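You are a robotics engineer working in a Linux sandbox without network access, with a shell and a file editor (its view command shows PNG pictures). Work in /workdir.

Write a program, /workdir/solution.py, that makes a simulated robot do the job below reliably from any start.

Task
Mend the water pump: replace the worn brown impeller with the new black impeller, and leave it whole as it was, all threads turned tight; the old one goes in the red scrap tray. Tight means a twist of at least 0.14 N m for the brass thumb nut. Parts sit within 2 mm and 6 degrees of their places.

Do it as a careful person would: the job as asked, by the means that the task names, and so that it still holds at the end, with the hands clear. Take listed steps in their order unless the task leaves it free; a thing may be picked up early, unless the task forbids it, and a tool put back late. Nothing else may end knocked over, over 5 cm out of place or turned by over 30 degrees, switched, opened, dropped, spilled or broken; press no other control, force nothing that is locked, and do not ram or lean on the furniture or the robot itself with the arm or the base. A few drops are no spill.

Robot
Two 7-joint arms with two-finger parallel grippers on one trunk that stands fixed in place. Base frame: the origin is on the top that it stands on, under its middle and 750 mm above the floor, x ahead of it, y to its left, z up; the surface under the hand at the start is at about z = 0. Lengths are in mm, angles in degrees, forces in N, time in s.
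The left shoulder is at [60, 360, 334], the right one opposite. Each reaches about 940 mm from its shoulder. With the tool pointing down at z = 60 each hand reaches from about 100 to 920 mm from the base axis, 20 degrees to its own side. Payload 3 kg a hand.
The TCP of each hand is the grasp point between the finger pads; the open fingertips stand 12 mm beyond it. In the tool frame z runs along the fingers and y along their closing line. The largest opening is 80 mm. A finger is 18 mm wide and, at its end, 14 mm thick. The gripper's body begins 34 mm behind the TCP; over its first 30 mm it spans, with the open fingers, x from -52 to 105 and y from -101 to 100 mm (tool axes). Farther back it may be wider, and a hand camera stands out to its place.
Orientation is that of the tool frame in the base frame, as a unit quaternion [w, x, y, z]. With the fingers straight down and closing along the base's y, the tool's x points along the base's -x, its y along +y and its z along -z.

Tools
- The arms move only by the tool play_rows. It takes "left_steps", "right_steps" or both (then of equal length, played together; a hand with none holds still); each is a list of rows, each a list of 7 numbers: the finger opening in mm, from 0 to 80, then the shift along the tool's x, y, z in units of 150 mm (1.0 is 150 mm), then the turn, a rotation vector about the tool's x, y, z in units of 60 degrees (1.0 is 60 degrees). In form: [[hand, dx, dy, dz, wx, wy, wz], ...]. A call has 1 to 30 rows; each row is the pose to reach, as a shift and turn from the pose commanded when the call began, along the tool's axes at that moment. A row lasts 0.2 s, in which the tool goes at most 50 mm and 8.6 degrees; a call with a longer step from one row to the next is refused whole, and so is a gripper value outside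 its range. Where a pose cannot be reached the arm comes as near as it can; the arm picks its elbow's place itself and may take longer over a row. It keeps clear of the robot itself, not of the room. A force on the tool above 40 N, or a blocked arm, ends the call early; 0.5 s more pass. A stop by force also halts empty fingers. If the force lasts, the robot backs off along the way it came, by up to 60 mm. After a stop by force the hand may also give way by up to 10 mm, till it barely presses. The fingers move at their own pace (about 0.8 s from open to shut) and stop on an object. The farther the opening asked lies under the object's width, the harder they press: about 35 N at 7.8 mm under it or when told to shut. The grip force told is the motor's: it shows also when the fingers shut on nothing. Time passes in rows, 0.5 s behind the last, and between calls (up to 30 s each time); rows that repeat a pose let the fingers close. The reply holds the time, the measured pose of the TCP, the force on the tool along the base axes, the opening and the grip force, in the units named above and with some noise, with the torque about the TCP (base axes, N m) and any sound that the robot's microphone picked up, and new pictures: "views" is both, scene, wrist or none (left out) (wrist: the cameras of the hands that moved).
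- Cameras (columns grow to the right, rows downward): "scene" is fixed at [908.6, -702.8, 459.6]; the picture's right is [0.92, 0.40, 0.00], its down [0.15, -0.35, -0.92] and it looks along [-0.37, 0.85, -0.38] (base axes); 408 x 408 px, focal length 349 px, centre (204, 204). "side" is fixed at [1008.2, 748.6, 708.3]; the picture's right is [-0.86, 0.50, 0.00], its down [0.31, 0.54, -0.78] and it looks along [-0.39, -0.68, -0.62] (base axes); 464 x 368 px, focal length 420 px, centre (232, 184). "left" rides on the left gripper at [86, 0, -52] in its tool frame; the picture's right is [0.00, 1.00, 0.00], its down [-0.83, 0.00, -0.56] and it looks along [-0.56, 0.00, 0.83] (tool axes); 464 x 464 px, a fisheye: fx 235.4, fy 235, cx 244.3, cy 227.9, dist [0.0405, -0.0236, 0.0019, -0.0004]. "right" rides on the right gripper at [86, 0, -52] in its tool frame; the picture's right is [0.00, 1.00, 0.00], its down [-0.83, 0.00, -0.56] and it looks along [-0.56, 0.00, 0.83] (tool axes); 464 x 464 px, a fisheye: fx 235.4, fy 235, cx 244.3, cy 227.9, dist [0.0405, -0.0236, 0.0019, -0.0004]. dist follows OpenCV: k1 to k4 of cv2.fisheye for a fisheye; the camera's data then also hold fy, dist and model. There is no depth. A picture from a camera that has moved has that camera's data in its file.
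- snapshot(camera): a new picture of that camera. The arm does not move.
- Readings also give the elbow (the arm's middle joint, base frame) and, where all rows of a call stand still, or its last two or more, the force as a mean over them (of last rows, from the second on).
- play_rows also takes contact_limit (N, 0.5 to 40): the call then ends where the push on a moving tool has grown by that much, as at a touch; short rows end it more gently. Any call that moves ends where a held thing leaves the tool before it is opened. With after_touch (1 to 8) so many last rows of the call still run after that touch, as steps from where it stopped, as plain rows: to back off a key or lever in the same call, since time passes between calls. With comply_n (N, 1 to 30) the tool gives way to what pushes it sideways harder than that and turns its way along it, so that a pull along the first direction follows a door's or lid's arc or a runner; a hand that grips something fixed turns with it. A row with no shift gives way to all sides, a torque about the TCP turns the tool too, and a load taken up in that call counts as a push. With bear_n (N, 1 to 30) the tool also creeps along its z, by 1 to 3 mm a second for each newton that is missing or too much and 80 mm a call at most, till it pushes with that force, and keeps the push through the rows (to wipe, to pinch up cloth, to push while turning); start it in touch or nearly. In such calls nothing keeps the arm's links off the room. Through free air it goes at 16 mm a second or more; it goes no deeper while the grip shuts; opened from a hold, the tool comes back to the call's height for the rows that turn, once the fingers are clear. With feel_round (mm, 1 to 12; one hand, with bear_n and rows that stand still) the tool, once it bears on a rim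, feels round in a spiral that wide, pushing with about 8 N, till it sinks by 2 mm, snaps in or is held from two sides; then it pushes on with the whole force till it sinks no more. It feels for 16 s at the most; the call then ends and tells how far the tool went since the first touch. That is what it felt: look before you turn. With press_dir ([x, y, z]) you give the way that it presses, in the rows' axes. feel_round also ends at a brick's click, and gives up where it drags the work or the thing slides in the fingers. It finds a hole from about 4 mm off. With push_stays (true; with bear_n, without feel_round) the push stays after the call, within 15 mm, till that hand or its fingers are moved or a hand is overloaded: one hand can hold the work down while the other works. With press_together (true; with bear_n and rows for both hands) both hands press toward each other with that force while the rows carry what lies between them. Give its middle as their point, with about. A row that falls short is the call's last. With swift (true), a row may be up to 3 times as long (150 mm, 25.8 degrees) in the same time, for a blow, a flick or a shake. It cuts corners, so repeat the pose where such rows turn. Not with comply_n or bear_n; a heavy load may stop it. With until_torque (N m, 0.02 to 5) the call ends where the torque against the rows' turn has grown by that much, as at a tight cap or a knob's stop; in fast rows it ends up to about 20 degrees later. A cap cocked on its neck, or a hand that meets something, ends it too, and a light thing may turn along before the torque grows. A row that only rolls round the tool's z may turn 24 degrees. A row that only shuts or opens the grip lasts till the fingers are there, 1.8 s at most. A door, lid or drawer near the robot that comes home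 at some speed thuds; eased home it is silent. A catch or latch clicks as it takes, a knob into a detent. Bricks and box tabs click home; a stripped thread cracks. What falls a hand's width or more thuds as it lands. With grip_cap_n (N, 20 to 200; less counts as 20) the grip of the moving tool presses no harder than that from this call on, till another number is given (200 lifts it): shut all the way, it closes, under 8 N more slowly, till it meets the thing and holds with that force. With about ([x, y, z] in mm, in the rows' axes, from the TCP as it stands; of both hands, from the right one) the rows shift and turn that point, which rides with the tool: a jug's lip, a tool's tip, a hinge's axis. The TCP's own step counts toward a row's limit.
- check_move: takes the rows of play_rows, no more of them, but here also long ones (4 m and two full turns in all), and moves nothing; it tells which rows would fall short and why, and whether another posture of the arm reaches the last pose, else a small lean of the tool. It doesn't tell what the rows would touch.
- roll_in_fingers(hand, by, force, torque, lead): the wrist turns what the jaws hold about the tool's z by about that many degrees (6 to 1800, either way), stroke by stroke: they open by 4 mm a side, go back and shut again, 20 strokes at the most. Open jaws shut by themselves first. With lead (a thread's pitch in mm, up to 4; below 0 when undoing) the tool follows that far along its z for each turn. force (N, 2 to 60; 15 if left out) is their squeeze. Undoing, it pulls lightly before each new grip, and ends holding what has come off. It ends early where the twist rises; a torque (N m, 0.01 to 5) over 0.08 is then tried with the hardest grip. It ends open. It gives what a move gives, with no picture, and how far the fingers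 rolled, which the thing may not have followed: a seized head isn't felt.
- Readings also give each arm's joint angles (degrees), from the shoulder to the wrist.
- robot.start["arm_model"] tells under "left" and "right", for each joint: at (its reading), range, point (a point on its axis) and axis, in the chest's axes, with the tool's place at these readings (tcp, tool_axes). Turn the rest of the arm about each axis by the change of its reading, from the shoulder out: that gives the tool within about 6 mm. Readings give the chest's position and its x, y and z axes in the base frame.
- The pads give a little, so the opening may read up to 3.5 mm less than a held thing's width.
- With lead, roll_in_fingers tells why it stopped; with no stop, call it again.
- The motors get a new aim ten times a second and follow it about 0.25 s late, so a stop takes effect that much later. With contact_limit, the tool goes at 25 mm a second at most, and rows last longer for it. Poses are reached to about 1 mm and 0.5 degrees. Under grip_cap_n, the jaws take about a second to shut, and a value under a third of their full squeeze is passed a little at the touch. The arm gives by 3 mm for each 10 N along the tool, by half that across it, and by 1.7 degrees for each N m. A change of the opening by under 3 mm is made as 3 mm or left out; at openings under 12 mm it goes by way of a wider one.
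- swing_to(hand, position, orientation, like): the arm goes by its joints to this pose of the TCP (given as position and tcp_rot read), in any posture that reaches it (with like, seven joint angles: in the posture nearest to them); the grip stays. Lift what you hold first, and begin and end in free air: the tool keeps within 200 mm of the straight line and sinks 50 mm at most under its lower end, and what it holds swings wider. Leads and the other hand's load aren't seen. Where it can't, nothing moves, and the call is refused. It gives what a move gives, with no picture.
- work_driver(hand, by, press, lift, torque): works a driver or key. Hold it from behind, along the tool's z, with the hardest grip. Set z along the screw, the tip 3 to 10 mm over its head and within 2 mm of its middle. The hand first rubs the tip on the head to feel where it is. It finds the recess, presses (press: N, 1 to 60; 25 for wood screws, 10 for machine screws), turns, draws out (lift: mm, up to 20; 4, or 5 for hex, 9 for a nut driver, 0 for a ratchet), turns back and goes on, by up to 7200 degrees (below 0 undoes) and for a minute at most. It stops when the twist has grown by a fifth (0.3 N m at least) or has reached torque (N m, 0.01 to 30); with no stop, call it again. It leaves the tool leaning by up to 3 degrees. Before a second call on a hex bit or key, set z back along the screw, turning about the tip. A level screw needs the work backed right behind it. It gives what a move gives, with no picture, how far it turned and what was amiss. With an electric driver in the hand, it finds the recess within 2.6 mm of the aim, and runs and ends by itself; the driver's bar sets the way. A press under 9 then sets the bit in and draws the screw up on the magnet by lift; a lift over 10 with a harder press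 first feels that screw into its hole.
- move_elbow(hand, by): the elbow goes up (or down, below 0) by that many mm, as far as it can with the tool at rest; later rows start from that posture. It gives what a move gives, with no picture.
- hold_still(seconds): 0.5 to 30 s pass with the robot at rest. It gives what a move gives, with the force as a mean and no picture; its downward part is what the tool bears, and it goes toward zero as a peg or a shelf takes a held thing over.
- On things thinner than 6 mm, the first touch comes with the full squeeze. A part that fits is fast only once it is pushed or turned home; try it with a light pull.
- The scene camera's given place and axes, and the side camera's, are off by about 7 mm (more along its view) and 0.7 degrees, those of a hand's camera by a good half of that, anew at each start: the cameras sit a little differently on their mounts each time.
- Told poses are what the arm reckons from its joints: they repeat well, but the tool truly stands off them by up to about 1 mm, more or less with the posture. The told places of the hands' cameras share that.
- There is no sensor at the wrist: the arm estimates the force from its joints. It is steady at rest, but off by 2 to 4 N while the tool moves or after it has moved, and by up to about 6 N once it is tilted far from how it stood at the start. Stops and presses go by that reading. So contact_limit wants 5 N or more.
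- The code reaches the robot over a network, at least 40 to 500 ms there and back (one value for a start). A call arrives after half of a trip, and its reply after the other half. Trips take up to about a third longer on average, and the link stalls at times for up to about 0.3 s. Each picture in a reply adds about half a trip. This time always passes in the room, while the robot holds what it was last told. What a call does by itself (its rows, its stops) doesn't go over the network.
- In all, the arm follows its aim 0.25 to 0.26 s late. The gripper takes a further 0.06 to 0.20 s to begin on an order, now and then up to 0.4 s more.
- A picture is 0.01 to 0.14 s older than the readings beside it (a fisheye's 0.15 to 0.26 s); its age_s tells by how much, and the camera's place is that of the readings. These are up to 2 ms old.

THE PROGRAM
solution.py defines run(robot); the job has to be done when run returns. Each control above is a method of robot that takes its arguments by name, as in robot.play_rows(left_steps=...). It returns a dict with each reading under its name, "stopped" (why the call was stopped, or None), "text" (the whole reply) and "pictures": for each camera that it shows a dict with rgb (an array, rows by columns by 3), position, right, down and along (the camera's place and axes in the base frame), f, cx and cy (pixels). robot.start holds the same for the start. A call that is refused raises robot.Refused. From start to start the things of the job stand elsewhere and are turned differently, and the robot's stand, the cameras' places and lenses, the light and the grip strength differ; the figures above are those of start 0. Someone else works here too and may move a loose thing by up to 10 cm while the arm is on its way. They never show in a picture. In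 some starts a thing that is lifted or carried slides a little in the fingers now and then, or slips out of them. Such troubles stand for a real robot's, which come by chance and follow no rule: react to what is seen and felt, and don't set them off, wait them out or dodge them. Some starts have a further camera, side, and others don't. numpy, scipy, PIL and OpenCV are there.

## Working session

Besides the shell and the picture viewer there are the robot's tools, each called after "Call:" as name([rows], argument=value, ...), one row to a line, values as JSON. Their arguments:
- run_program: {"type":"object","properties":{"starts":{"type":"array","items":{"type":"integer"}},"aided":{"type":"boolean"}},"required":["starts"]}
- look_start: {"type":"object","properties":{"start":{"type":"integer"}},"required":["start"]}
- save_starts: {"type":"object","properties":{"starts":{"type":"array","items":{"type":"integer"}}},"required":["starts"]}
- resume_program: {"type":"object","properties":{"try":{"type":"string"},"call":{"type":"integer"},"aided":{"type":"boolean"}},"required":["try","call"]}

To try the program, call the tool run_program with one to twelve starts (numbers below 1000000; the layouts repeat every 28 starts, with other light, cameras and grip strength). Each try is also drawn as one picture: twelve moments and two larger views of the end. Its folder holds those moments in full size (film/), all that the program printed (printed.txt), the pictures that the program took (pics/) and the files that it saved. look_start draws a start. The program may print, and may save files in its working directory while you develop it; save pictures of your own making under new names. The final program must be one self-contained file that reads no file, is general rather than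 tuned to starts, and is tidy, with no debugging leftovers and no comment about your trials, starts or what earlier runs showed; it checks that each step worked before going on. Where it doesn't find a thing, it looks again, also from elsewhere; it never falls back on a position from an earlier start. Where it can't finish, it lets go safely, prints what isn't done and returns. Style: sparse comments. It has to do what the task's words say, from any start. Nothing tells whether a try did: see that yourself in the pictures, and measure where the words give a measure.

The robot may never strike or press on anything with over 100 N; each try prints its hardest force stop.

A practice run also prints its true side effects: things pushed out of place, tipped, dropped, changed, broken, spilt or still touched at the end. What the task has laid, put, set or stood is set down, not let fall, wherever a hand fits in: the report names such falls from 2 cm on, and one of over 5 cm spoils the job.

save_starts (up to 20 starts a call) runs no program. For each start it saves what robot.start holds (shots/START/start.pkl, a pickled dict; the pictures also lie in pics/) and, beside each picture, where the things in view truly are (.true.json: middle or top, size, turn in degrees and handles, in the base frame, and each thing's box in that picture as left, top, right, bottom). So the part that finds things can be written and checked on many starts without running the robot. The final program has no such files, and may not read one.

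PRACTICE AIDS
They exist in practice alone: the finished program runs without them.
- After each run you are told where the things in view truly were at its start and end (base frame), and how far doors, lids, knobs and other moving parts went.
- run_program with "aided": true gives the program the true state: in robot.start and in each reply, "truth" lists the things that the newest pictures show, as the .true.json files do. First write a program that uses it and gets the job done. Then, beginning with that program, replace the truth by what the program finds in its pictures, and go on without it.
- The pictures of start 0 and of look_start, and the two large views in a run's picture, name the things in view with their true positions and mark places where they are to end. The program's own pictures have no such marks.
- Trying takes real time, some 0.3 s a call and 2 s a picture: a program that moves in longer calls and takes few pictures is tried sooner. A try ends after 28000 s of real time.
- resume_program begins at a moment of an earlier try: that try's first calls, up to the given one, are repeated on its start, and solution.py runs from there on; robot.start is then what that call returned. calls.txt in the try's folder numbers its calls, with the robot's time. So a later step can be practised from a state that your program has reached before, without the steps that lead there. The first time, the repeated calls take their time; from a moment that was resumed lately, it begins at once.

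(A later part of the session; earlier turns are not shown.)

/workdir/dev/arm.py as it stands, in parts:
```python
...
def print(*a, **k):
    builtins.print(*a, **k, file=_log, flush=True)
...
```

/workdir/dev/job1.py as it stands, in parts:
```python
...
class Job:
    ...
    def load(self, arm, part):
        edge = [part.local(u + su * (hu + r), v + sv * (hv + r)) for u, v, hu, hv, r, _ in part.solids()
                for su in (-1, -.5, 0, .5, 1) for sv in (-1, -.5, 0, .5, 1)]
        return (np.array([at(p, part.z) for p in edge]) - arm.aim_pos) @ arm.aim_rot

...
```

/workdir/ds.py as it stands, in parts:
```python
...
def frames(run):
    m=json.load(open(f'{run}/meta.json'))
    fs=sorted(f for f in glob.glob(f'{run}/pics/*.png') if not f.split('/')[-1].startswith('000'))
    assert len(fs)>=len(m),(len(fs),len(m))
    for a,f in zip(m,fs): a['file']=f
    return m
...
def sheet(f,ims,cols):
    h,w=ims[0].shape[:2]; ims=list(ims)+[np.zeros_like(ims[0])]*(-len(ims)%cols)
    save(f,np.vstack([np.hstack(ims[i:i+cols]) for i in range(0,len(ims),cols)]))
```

```bash
cd /workdir; cat dev/see.py; cat lab.py ds.py r.sh lg.sh
```

```text
# ---------------------------------------------------------------- seeing

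# how the inside of an outline differs from its outside, as weights on the logarithms of red, green and blue
BRIGHT, WARM, RED, ANY = np.array([.5, .5, .5]), np.array([1., 0, -1]), np.array([1., -1, 0]), np.zeros(3)


def outline(cue, low, high, radius, half=(0, 0), centre=(0, 0), count=24):
    """Rows (u, v, normal, low, high, cue) along a circle or a rounded rectangle that stands from low to high."""
    if any(half):
        spread = np.linspace(-1, 1, count // 4)
        places = [(s * (half[0] + radius), t * half[1], s, 0) for s in (-1, 1) for t in spread] + \
                 [(t * half[0], s * (half[1] + radius), 0, s) for s in (-1, 1) for t in spread]
    else:
        places = [(*(radius * unit(a)), *unit(a)) for a in np.arange(count) * 360 / count]
    return np.array([(u + centre[0], v + centre[1], nu, nv, low, high, *cue) for u, v, nu, nv in places])


def box(xs, ys, zs):
    return np.array([(x, y, z) for x in xs for y in ys for z in zs], float)


def vanes(cue, bend):
    rows = []
    for angle in range(0, 360, 60):
        rows.append((*(12.3 * unit(angle + 30)), *unit(angle + 30)))
        rows.append((*(23.2 * unit(angle + bend)), *unit(angle + bend)))
        rows += [(*(r * unit(angle + bend * r / 23) + 1.9 * unit(angle + side)), *unit(angle + side))
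                 for r in (16.5, 20.5) for side in (-90, 90)]
    return np.array([(*row, 0, 22, *cue) for row in rows])


BOLTS = [(u, v) for u in (-88, 88) for v in (-62, 62)]
BOLT = outline(BRIGHT, 12, 13, 9)
SHAPES = {name: np.vstack(parts) for name, parts in {
    'pump': [outline(BRIGHT, SEAT, SEAT, 11, (50, 40), count=32), outline(ANY, SHAFT_TOP, SHAFT_TOP, 6, count=8)] +
            [outline(BRIGHT, 12, 13, 9, centre=c, count=8) for c in BOLTS],
    'closed pump': [outline(BRIGHT, SEAT, FLANGE_TOP, 11, (50, 40), count=32), outline(ANY, SHAFT_TOP, SHAFT_TOP, 6, count=8)] +
                   [outline(BRIGHT, 12, 13, 9, centre=c, count=8) for c in BOLTS],
    'nut': [outline(ANY, 8, 20, 11), outline(-BRIGHT, 20, 20, 3.3, count=8)],
    'ring': [outline(-WARM, 0, 10, 16), outline(ANY, 10, 10, 7.8, count=8)],
    'cup': [outline(ANY, 25, 25, 26.6), outline(ANY, 25, 25, 8, count=12)],
    'housing': [outline(ANY, 0, 7, 11, (50, 40)), outline(ANY, 34, 34, 29.6, count=12), outline(ANY, 34, 34, 7.8, count=8),
                outline(-BRIGHT, 34, 34, 6, centre=(43, 0), count=8), outline(BRIGHT, 34, 34, 8.5, centre=(43, 0), count=8)] +
               [outline(ANY, 7, 7, 3.2, centre=c, count=4) for c in STUDS],
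    'worn impeller': [vanes(ANY, 8), outline(ANY, 22, 22, 7.8, count=8)],
    'new impeller': [vanes(-BRIGHT, 0), outline(BRIGHT + WARM, 22, 22, 10, count=12)],
    'pump board': [outline(WARM, 0, BOARD_TOP, 6, (124, 114), count=40)],
    'part board': [outline(WARM, 0, BOARD_TOP, 6, (54, 49), count=32)],
    'tray': [outline(RED, 0, 30, 3, (72, 57), count=32)],
}.items()}


class View:
    """A hand camera's picture, with the error of the camera's mount taken out."""

    def __init__(self, picture, mount):
        self.picture = picture
        self.tone = cv2.GaussianBlur(np.log(picture['rgb'].astype(np.float32) + 15), (0, 0), 1.0)
        self.place(mount)
        rows, columns = np.indices(self.tone.shape[:2])
        self.clear = (np.hypot(columns - picture['cx'], rows - picture['cy']) < 235).astype(np.uint8)

    def place(self, mount):
        axes = np.array([self.picture[k] for k in ('right', 'down', 'along')], float).T
        self.origin = np.array(self.picture['position']) + axes @ mount[:3]
        self.axes = axes @ Rot.from_rotvec(mount[3:], degrees=True).as_matrix()

    def project(self, points):
        x, y, z = np.moveaxis((points - self.origin).astype(np.float32) @ self.axes.astype(np.float32), -1, 0)
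        off = np.hypot(x, y) + 1e-6
        angle, p = np.arctan2(off, z), self.picture
        scale = angle * np.polyval(np.r_[p['dist'][3::-1], 1].astype(np.float32), angle * angle) / off
        return np.stack([p['cx'] - .5 + p['f'] * scale * x, p['cy'] - .5 + p['fy'] * scale * y], -1).astype(np.float32)

    def hide(self, points):
        cv2.fillConvexPoly(self.clear, cv2.convexHull(self.project(points).round().astype(np.int32)), 0)

    def hide_hand(self, arm):
        half = arm.width / 2
        for s in (-1, 1):
            self.hide(arm.pos + box((-9, 9), (s * half, s * (half + 14)), (12, -8)) @ arm.rot.T)
            self.hide(arm.pos + np.vstack([box((-10, 10), (s * (half + 4), s * (half + 16)), (-4,)),
                                           box((-12, 12), (s * (half + 16), s * (half + 40)), (-34,))]) @ arm.rot.T)
        for y in range(-100, 100, 20):
            self.hide(arm.pos + box((-20, 23), (y, y + 20), (-34, -75)) @ arm.rot.T)

    def sample(self, points):
        """The tones at a 2-D array of points, and whether each is in sight."""
        pixels = self.project(points)
        return cv2.remap(self.tone, pixels, None, cv2.INTER_LINEAR), cv2.remap(self.clear, pixels, None, cv2.INTER_NEAREST)

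    def scores(self, shape, places, z, yaw, gap):
        turn = np.array([unit(yaw), unit(yaw + 90)])
        xy, normal, cue = places[:, None] + shape[:, :2] @ turn, shape[:, 2:4] @ turn, shape[:, 6:]
        height = z + np.where(np.sum((self.origin[:2] - xy) * normal, -1) > 0, shape[:, 4], shape[:, 5])
        (inner, seen_in), (outer, seen_out) = (self.sample(np.dstack([xy + s * gap * normal, height])) for s in (-1, 1))
        step = inner - outer
        step = np.where(cue.any(1), np.sum(step * cue, -1), 0.7 * np.linalg.norm(step, axis=-1))
        seen = seen_in * seen_out
        return np.sum(np.tanh(step / 0.3) * seen, 1) / np.maximum(seen.sum(1), 0.6 * len(shape))

    def match(self, shape, xy, z, reach, yaw=0.0, swing=0.0):
        """The best fit of a shape within reach of xy and within swing of yaw: score, xy, yaw."""
        size = np.hypot(*shape[:, :2].T).max()
        pixel = np.linalg.norm(self.origin - at(xy, z + shape[:, 5].mean())) / self.picture['f']
        step = np.clip(reach / 12, pixel, max(pixel, min(4, size / 5)))
        while True:
            shifts = np.arange(-np.ceil(reach / step), np.ceil(reach / step) + 1) * step
            places = xy + np.dstack(np.meshgrid(shifts, shifts)).reshape(-1, 2)
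            pitch = np.degrees(1.3 * step / size)
            yaws = yaw + np.arange(-np.ceil(swing / pitch), np.ceil(swing / pitch) + 1) * pitch
            table = np.array([self.scores(shape, places, z, y, max(step, 1.2 * pixel)) for y in yaws])
            i, j = np.unravel_index(table.argmax(), table.shape)
            xy, yaw = places[j], yaws[i]
            if step < 0.15:
                return Fit(float(table[i, j]), xy, float(yaw))
            reach, swing, step = step, pitch * (swing > 0), step / 2


Fit = namedtuple('Fit', 'score xy yaw')
import sys,json,glob,time,os,pickle,numpy as np,cv2
from ds import *
src=open('dev/arm.py').read(); src=src[:src.index('import builtins')]+src[src.index('def wrap'):]
exec(src+open('dev/world.py').read()+open('dev/see.py').read())
def draw(v,shape,xy,z,yaw,im,k,col=(0,255,0)):
    turn=np.array([unit(yaw),unit(yaw+90)]); p=xy+shape[:,:2]@turn; n=shape[:,2:4]@turn
    h=z+np.where(np.sum((v.origin[:2]-p)*n,-1)>0,shape[:,4],shape[:,5])
    for q in v.project(np.c_[p,h]): cv2.circle(im,tuple(int(round(c)) for c in (q+.5)*k-.5),1,col,-1)
def big(v,k=3,g=.7): return cv2.resize(gam(v.picture['rgb'],g),None,fx=k,fy=k,interpolation=cv2.INTER_CUBIC)
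def crop(v,im,P,k,r):
    c=((v.project(np.array([P]))[0]+.5)*k).astype(int); im=cv2.copyMakeBorder(im,r,r,r,r,0); c=np.clip(c,0,im.shape[0]-2*r); return im[c[1]:c[1]+2*r,c[0]:c[0]+2*r]
from scipy.optimize import least_squares
def mounts(run):
    f='tmp/mount_%s.pkl'%os.path.basename(run)
    return pickle.load(open(f,'rb'))
def vortho(v,P,z,r,res,yaw=0):
    g=np.arange(-r,r,res)+res/2; U,V=np.meshgrid(g,g); xy=np.array(P[:2])+U[...,None]*unit(yaw)-V[...,None]*unit(yaw+90)
    im=cv2.remap(gam(v.picture['rgb'],.65),v.project(np.dstack([xy,np.full(U.shape,z)])),None,cv2.INTER_CUBIC); ov=im.copy()
    for a in np.arange(-(r//10)*10,r,10):
        x=int((a+r)/res); cv2.line(ov,(x,0),(x,999),(0,255,0) if a else (255,0,0),1); cv2.line(ov,(0,x),(999,x),(0,255,0) if a else (255,0,0),1)
    return cv2.addWeighted(im,.75,ov,.25,0)
class FA:
    def __init__(s,a): s.pos,s.rot,s.width=np.array(a['pos']),np.array(a['rot']),a['w']
def view(a,M):
    v=View(load(a['file']),M.get(a['side'],np.zeros(6))); v.hide_hand(FA(a)); return v
TRUE = {'pump': 'water pump base', 'nut': 'brass thumb nut', 'ring': 'blue slinger ring', 'housing': 'cream pump housing', 'cup': 'steel liner cup',
        'worn impeller': 'worn brown impeller', 'new impeller': 'black impeller', 'tray': 'red scrap tray', 'pump board': 'pump board', 'part board': 'new part board'}
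import json,glob,numpy as np
from vis import *
def frames(run):
    m=json.load(open(f'{run}/meta.json'))
    fs=sorted(f for f in glob.glob(f'{run}/pics/*.png') if not f.split('/')[-1].startswith('000'))
    assert len(fs)>=len(m),(len(fs),len(m))
    for a,f in zip(m,fs): a['file']=f
    return m
def true(a,key): return [t for t in a['truth'] if key in t['name']]
def top(c,P,z,r=40,res=.25,yaw=0,grid=0):
    u=np.array([np.cos(np.radians(yaw)),np.sin(np.radians(yaw)),0]); v=np.array([u[1],-u[0],0])
    return gam(ortho(c,[P[0],P[1],z],u,v,(-r,r),(-r,r),res,grid=grid),.7)
def sheet(f,ims,cols):
    h,w=ims[0].shape[:2]; ims=list(ims)+[np.zeros_like(ims[0])]*(-len(ims)%cols)
    save(f,np.vstack([np.hstack(ims[i:i+cols]) for i in range(0,len(ims),cols)]))
#!/bin/bash
PYTHONPATH=/workdir:$PYTHONPATH exec python3 "$@"
#!/bin/bash
sed 's/  */ /g; s/\[ /[/g; s/ \]/]/g; s/ \[\]$//' $1/log.txt | cut -c1-${2:-330}
```

```bash
cd /workdir; cat vis.py | head -50; cat dev/fake.py; cat tmp/c4.py; cat dev/e13.py; python3 - <<'E'
from ds import *
for r in ['runs/015_start32','runs/018_start37']:
    m=frames(r); print(r,len(m)); print([ (a['n'],a['tag']) for a in m][:200])
E
```

```text
import numpy as np, cv2, json
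def load(f):
    c=json.load(open(f[:-4]+'.json')); c={k:(np.array(v) if isinstance(v,list) else v) for k,v in c.items()}
    c['rgb']=cv2.imread(f)[:,:,::-1].copy(); return c
def project(c,P):
    d=np.asarray(P,float)-c['position']
    x,y,z=d@c['right'],d@c['down'],d@c['along']
    if 'dist' in c:
        r=np.hypot(x,y)+1e-9; t=np.arctan2(r,z); k=c['dist']; t2=t*t
        s=t*(1+t2*(k[0]+t2*(k[1]+t2*(k[2]+t2*k[3]))))/r
        return np.stack([c['cx']+c['f']*x*s,c['cy']+c['fy']*y*s],-1)
    return np.stack([c['cx']+c['f']*x/z,c['cy']+c['f']*y/z],-1)
def ortho(c,o,u,v,ur,vr,res,off=0.5,grid=10):
    U,V=np.meshgrid(np.arange(ur[0],ur[1],res),np.arange(vr[0],vr[1],res))
    P=np.asarray(o,float)+U[...,None]*np.asarray(u,float)+V[...,None]*np.asarray(v,float)
    q=(project(c,P)-off).astype(np.float32)
    im=cv2.remap(c['rgb'],q[...,0],q[...,1],cv2.INTER_CUBIC)
    if grid:
        ov=im.copy()
        for a in range(int(np.ceil(ur[0]/grid))*grid,int(ur[1]),grid):
            x=int(round((a-ur[0])/res)); cv2.line(ov,(x,0),(x,im.shape[0]),(255,0,0) if a==0 else (0,255,0),1)
        for a in range(int(np.ceil(vr[0]/grid))*grid,int(vr[1]),grid):
            x=int(round((a-vr[0])/res)); cv2.line(ov,(0,x),(im.shape[1],x),(255,0,0) if a==0 else (0,255,0),1)
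        im=cv2.addWeighted(im,.75,ov,.25,0)
        for a in range(int(np.ceil(ur[0]/grid/2))*grid*2,int(ur[1]),grid*2): cv2.putText(im,str(a),(int((a-ur[0])/res)-8,12),0,.4,(255,255,0),1)
        for a in range(int(np.ceil(vr[0]/grid/2))*grid*2,int(vr[1]),grid*2): cv2.putText(im,str(a),(2,int((a-vr[0])/res)+4),0,.4,(255,255,0),1)
    return im
def save(f,im): cv2.imwrite(f,np.ascontiguousarray(im[:,:,::-1]))
def gam(im,g=.6): return (255*(im/255.)**g).astype(np.uint8)
# kinematic stand-in for the robot, to catch coding errors without the simulator
import sys, pickle, copy, numpy as np, importlib.util, os
from scipy.spatial.transform import Rotation as Rot
sys.path.insert(0,'/workdir'); from kin import layout
class R:
    class Refused(Exception): pass
    def __init__(s,n):
        import glob,json
        s.start=pickle.load(open(f'/workdir/shots/{n}/start.pkl','rb')); d=layout(n); s.T=[t for k,t in d.items() if 'nut' not in k]
        b=d['water pump base']; c,sn=np.cos(np.radians(b['yaw'])),np.sin(np.radians(b['yaw']))
        for u,v in [(-50,40),(-50,-40),(50,-40),(50,40)]: s.T.append(dict(name='brass thumb nut',centre=[b['centre'][0]+u*c-v*sn,b['centre'][1]+u*sn+v*c,59],yaw=0,tilt=0,foot_top_z=[49,69],size=[22,22,20]))
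        for k,h,w in (('steel liner cup',25,54),('worn brown impeller',22,48)): s.T.append(dict(name=k,centre=[*b['centre'][:2],54],yaw=b['yaw'],tilt=0,foot_top_z=[42,42+h],size=[w,w,h]))
        s.start['truth']=s.T; s.o={k:copy.copy(v) for k,v in s.start.items()}; s.held=None; s.o['text']=''; s.o['stopped']=None
        s.P={h:np.array(s.o[h+'_position'],float) for h in('left','right')}; s.R={h:Rot.from_quat(np.roll(s.o[h+'_tcp_rot'],-1)) for h in('left','right')}
    def snapshot(s,camera): return {'truth':copy.deepcopy(s.T)}
    def check_move(s,**k): return {'text':'every row is in reach'}
    def play_rows(s,**k):
        h='left' if 'left_steps' in k else 'right'; rows=np.array(k[h+'_steps']); assert len(rows)<=30
        lp,lr=np.zeros(3),Rot.identity()
        for r in rows:
            p,q=r[1:4]*150,Rot.from_rotvec(r[4:]*60,degrees=True)
            assert np.linalg.norm(p-lp)<=50 and np.degrees((lr.inv()*q).magnitude())<=8.6,(p,lp,r); lp,lr=p,q
        d=s.R[h].apply(lp); s.P[h]=s.P[h]+d; old=s.R[h]; s.R[h]=old*lr; s.o['t']=round(s.o['t']+.2*len(rows)+.8,1); w=rows[-1][0]
        if s.held is not None:
            t=s.held; t['centre']=list(np.array(t['centre'])+d); t['foot_top_z']=[z+d[2] for z in t['foot_top_z']]; t['yaw']+=(s.R[h]*old.inv()).as_euler('zyx',degrees=True)[0]
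        size=lambda t:{122:60,43:48}.get(t['size'][0],t['size'][0])
        if s.held is not None and w>size(s.held)-3: s.held=None
        elif s.held is None and w in(0,25,38.5):
            c=[t for t in s.T if np.hypot(*(np.array(t['centre'])-s.P[h])[:2])<6 and 'base' not in t['name'] and 'board' not in t['name']]
            s.held=max(c,key=lambda t:t['foot_top_z'][1]) if c else None
        if s.held is not None: w={122:60,43:48}.get(s.held['size'][0],s.held['size'][0])-1
        s.o[h+'_position']=list(s.P[h]); s.o[h+'_tcp_rot']=list(np.roll(s.R[h].as_quat(),1)); s.o[h+'_gripper_width']=w; s.o[h+'_gripper_force']=35*(s.held is not None); s.o[h+'_ft_torque']=[0,0,.3]
        return dict(s.o)
if __name__=='__main__':
    r=R(int(sys.argv[1])); os.chdir('/workdir/tmp')
    sp=importlib.util.spec_from_file_location('s','/workdir/solution.py'); m=importlib.util.module_from_spec(sp); sp.loader.exec_module(m); m.run(r); print('t',r.o['t'])
from lab import *
BOLTS=[(s*88,t*62) for s in(-1,1) for t in(-1,1)]
NUT=outline(WARM,8,20,11); RING=outline(-WARM,0,10,16); WASH=outline(BRIGHT,12,13,9)
BASE=np.vstack([outline(BRIGHT,42,42,11,(50,40),count=40)]+[outline(BRIGHT,12,13,9,centre=s,count=6) for s in BOLTS])
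for run in sorted(glob.glob('runs/01[35]_*')):
    m=frames(run); M={}
    for side in('right','left'):
        O=[]
        for a in [a for a in m if a['tag']=='calibrate' and a['side']==side]:
            v=View(load(a['file']),np.zeros(6)); t=true(a,'pump base')[0]
            f=v.match(BASE,np.array(t['centre'][:2]),0,12,t['yaw'],3); th=Thing('pump',f.xy,0,f.yaw)
            for shape,z,top,pts in((NUT,49,69,STUDS),(RING,76,86,[(0,0)]),(WASH,0,13,BOLTS),(outline(ANY,125,125,7),0,125,[(0,0)])):
                if (side=='left' and z) or (side=='right' and top==125): continue
                for p in pts:
                    g=v.match(shape,th.local(*p),z,4)
                    if g.score>.45: O.append((v,p,top,v.project(at(g.xy,top))))
        if not O: continue
        def res(q):
            th=Thing('pump',q[6:8],0,q[8]); r=[]
            for v,p,top,px in O: v.place(q[:6]); r+=list(v.project(at(th.local(*p),top))-px)
            return np.r_[r,q[:3]/20,q[3:6]/2]
        s=least_squares(lambda q:res(q+np.r_[np.zeros(6),t['centre'][:2],t['yaw']]-100),np.full(9,100.),loss='soft_l1',f_scale=.3,diff_step=3e-4)
        M[side]=s.x[:6]-100; print(run[5:],side,s.x-100,'%.2f'%s.fun.std())
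    pickle.dump(M,open('tmp/mount_%s.pkl'%os.path.basename(run),'wb'))
run='runs/015_start31'; m=frames(run); M=mounts(run); ims=[]
def pick(tag,i=0): return [a for a in m if a['tag']==tag][i]
for a,key,z,r in [(pick('take new impeller',1),'black',31,30),(pick('put worn impeller'),'worn',31,30),(pick('take housing',1),'housing',43,66),(pick('take housing',1),'housing',16,66),(pick('take cup',1),'cup',34,30),(pick('take ring',1),'ring',19,30)]:
    t=true(a,key)[0]; ims.append(vortho(View(load(a['file']),M['right']),t['centre'],z,r,r/220,t['yaw'])[:440,:440])
sheet('tmp/a.png',ims,3)

GRIP = {'ring': 25, 'new impeller': 38.5, 'worn impeller': 38.5}
class Drops(Job):
    def snap(self, arm, tag):
        time.sleep(0.3); Job.snap(self, arm, tag)

    def holding(self, arm, part):
        return arm.reply[arm.side + '_gripper_force'] > 5 and arm.width > 1.5 * part.kind.radius

    def drop(self, arm, part, load, xy, yaw, z):
        """carry toward xy and let go on the way"""
        follow = arm.follow
        def cut(poses, **k):
            fine = [poses[0]]
            P = np.array([np.r_[arm.aim_pos, arm.yaw, arm.tilt]] + [np.r_[p[0], p[1], p[2]] for p in poses])
            n = int(len(P) * 1.5); P = np.array([np.interp(np.linspace(0, len(P) - 1, n), np.arange(len(P)), c) for c in P.T]).T[1:]
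            if len(P) < 4: return follow(poses, **k)
            i = RNG.integers(0, len(P) - 2); w = min(80, max(arm.width, 2 * part.kind.radius) + 7)
            return follow([(p[:3], p[3], p[4], arm.opening if j < i else w) for j, p in enumerate(P[:i + 3])], **k)
        move = arm.move
        arm.move = lambda *a, **k: (setattr(arm, 'follow', follow), move(*a, **k), setattr(arm, 'follow', cut))[1]
        arm.follow = cut
        self.travel(arm, at(xy, z), yaw, round(arm.tilt / 45) * 45, load=load)
        arm.follow, arm.move = follow, move
        where = arm.pos.copy(); arm.grip(80 if part.name != 'nut' else 40)
        arm.move(at(arm.aim_pos, max(170, arm.aim_pos[2])), trim=True)
        part.xy = where[:2]; self.things.append(part)
        for d in (-40, 40):
            arm.move(at(where[:2] + [50, d], 210), 0, 34, 80, trim=True); self.snap(arm, 'dropped ' + part.name)
        ok = self.update(part)
        if ok:
            t = [t for t in self.seen if t['name'] == TRUE[part.name] and np.hypot(*(part.xy - t['centre'][:2])) < 1][0]
            d = part.xy - self.pump.xy
            print('DROP', part.name, 'from z %.0f' % where[2], 'moved %.0f' % np.hypot(*(part.xy - where[:2])), 'z', t['centre'][2], 'tilt', part.tip, 'uv', np.round([d @ unit(self.pump.yaw), d @ unit(self.pump.yaw + 90)]))
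            for yaw in (-30, 70):
                arm.move(at(part.xy + 15 * unit(yaw), max(165, part.z + 120)), yaw, 15, trim=True); self.snap(arm, 'close ' + part.name)
        else: print('DROP', part.name, 'unseen')
        return ok

    def grab(self, arm, part, yaws, tilt):
        grip = arm.grip
        arm.grip = lambda o: grip(o or GRIP.get(part.name, 0))
        try: return self.take(arm, part, yaws, tilt)
        finally: arm.grip = grip

    def play(self, arm, part, load, wish, rounds):
        for k in range(rounds):
            tilt = round(arm.tilt / 45) * 45
            if k % 2 == 0 or part.z > 35: goal = (self.board.xy + wish, 0, 70 if part.name != 'housing' else 80)
            elif part.name == 'nut': goal = (self.pump.local(*part.stud), self.nut_yaw(self.pump.local(*part.stud))[0], 100)
            else: goal = (self.pump.xy, self.pump_yaws()[0], SHAFT_TOP + 8 + part.kind.hold)
            if not self.drop(arm, part, load, *goal): return
            if part.tip > 45: return
            try:
                sym = 60 if 'impeller' in part.name else 180 if part.name == 'housing' else 20
                tilt = 0 if part.name == 'nut' or part.tip > 3 or k == rounds - 1 else TILT
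                if self.on_shaft(part): load = self.grab(arm, part, lambda: self.pump_yaws(wrap(part.yaw - self.pump.yaw - 90, 0, 60) if sym == 60 else 0), TILT)
                else: load = self.grab(arm, part, lambda: self.free_yaws(arm, part, part.yaw + (90 if sym == 60 else 0), sym), tilt)
            except Lost as e:
                print('  lost', e); return
            if not self.lift(arm, part, SHAFT_TOP + 8 if self.on_shaft(part) else part.z + 25): return
            self.snap(arm, 'held ' + part.name)
        self.put(arm, part, load, wish)

    def put(self, arm, part, load, wish):
        tilt = round(arm.tilt / 45) * 45; xy = self.spot(part, wish, 0, tilt); rise = -np.min((load @ arm.aim_rot.T)[:, 2]); turn = -arm.yaw
        self.travel(arm, at(xy, 9 + rise + 40), 0, tilt, load=load); arm.move(at(xy, 9 + rise + 20), speed=100, trim=True); self.ease(arm, 9 + rise - 2)
        part.xy, part.z = xy, 9; self.things.append(part); arm.grip(part.kind.opening); arm.move(at(xy, arm.aim_pos[2] + 55), speed=150, trim=True)
        self.snap(arm, 'put ' + part.name); self.update(part); print('  put', part.name, part.z, part.tip)

    def set_down(self, arm, part, load, xy, yaw, floor=BOARD_TOP):
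        self.play(arm, part, load, xy - self.board.xy, 3 if part.name == 'nut' else 2); return True

    def scrap(self, part): pass
    def fit(self, *a): raise Lost('done')


def run(robot):
    import traceback
    global RNG
    RNG = np.random.default_rng(int(abs(robot.start['right_position'][0]) * 10 + np.sum(robot.start['pictures']['right']['rgb'][::50, ::50])))
    job = Drops(robot)
    try: job.work()
    except Exception:
        print(traceback.format_exc()[-400:])
runs/015_start32 68
[(1, 'survey'), (2, 'survey'), (3, 'survey'), (4, 'calibrate'), (5, 'calibrate'), (6, 'calibrate'), (7, 'take nut'), (8, 'held nut'), (9, 'spot nut'), (10, 'put nut'), (11, 'take nut'), (12, 'pulled'), (13, 'spun'), (14, 'held nut'), (15, 'spot nut'), (16, 'put nut'), (17, 'take nut'), (18, 'held nut'), (19, 'spot nut'), (20, 'put nut'), (21, 'take nut'), (22, 'pulled'), (23, 'spun'), (24, 'held nut'), (25, 'spot nut'), (26, 'put nut'), (27, 'take ring'), (28, 'held ring'), (29, 'spot ring'), (30, 'put ring'), (31, 'take housing'), (32, 'held housing'), (33, 'spot housing'), (34, 'put housing'), (35, 'take cup'), (36, 'held cup'), (37, 'spot cup'), (38, 'put cup'), (39, 'take worn impeller'), (40, 'held worn impeller'), (41, 'spot worn impeller'), (42, 'put worn impeller'), (43, 'calibrate'), (44, 'calibrate'), (45, 'calibrate'), (46, 'take worn impeller'), (47, 'over tray'), (48, 'put worn impeller'), (49, 'take new impeller'), (50, 'held new impeller'), (51, 'spot new impeller'), (52, 'put new impeller'), (53, 'take new impeller'), (54, 'over new impeller'), (55, 'entered new impeller'), (56, 'fitted new impeller'), (57, 'take cup'), (58, 'over cup'), (59, 'entered cup'), (60, 'fitted cup'), (61, 'take housing'), (62, 'over housing'), (63, 'entered housing'), (64, 'fitted housing'),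 (65, 'take ring'), (66, 'take ring'), (67, 'take ring'), (68, 'take ring')]
runs/018_start37 108
[(1, 'survey'), (2, 'survey'), (3, 'survey'), (4, 'calibrate'), (5, 'calibrate'), (6, 'calibrate'), (7, 'take nut'), (8, 'held nut'), (9, 'dropped nut'), (10, 'dropped nut'), (11, 'close nut'), (12, 'close nut'), (13, 'take nut'), (14, 'held nut'), (15, 'dropped nut'), (16, 'dropped nut'), (17, 'close nut'), (18, 'close nut'), (19, 'take nut'), (20, 'held nut'), (21, 'dropped nut'), (22, 'dropped nut'), (23, 'close nut'), (24, 'close nut'), (25, 'take nut'), (26, 'held nut'), (27, 'dropped nut'), (28, 'dropped nut'), (29, 'close nut'), (30, 'close nut'), (31, 'take nut'), (32, 'take nut'), (33, 'take nut'), (34, 'take nut'), (35, 'take nut'), (36, 'held nut'), (37, 'dropped nut'), (38, 'dropped nut'), (39, 'close nut'), (40, 'close nut'), (41, 'take nut'), (42, 'held nut'), (43, 'dropped nut'), (44, 'dropped nut'), (45, 'close nut'), (46, 'close nut'), (47, 'take ring'), (48, 'held ring'), (49, 'dropped ring'), (50, 'dropped ring'), (51, 'close ring'), (52, 'close ring'), (53, 'take ring'), (54, 'held ring'), (55, 'dropped ring'), (56, 'dropped ring'), (57, 'close ring'), (58, 'close ring'), (59, 'take housing'), (60, 'held housing'), (61, 'dropped housing'), (62, 'dropped housing'), (63, 'close housing'), (64, 'close housing'), (65, 'take housing'), (66, 'held housing'), (67, 'dropped housing'), (68, 'dropped housing'), (69, 'close housing'), (70, 'close housing'), (71, 'take housing'), (72, 'held housing'), (73, 'put housing'), (74, 'take cup'), (75, 'held cup'), (76, 'dropped cup'), (77, 'dropped cup'), (78, 'close cup'), (79, 'close cup'), (80, 'take cup'), (81, 'held cup'), (82, 'dropped cup'), (83, 'dropped cup'), (84, 'close cup'), (85, 'close cup'), (86, 'take cup'),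 (87, 'held cup'), (88, 'put cup'), (89, 'take worn impeller'), (90, 'held worn impeller'), (91, 'dropped worn impeller'), (92, 'dropped worn impeller'), (93, 'close worn impeller'), (94, 'close worn impeller'), (95, 'take worn impeller'), (96, 'held worn impeller'), (97, 'dropped worn impeller'), (98, 'dropped worn impeller'), (99, 'close worn impeller'), (100, 'close worn impeller'), (101, 'take worn impeller'), (102, 'take worn impeller'), (103, 'take worn impeller'), (104, 'take worn impeller'), (105, 'take new impeller'), (106, 'take new impeller'), (107, 'take new impeller'), (108, 'take new impeller')]
```

View /workdir/start0/pics/000_scene.png

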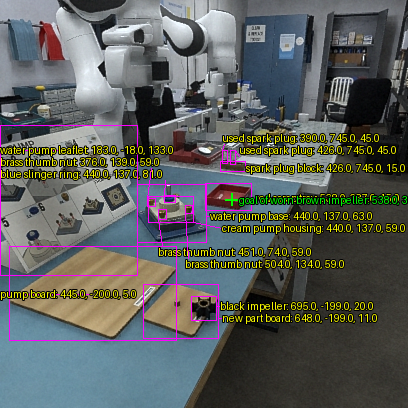

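```bash
cd /workdir; cat > tmp/s1.py <<'E'
from lab import *
m=frames('runs/018_start37')
ims=[gam(load(m[i-1]['file'])['rgb'],.7) for i in (1,2,3,4,5,7,9,59,74,89,90,105)]
sheet('tmp/a.png',ims,4)
E
./r.sh tmp/s1.py
```

```text
(no output)
```

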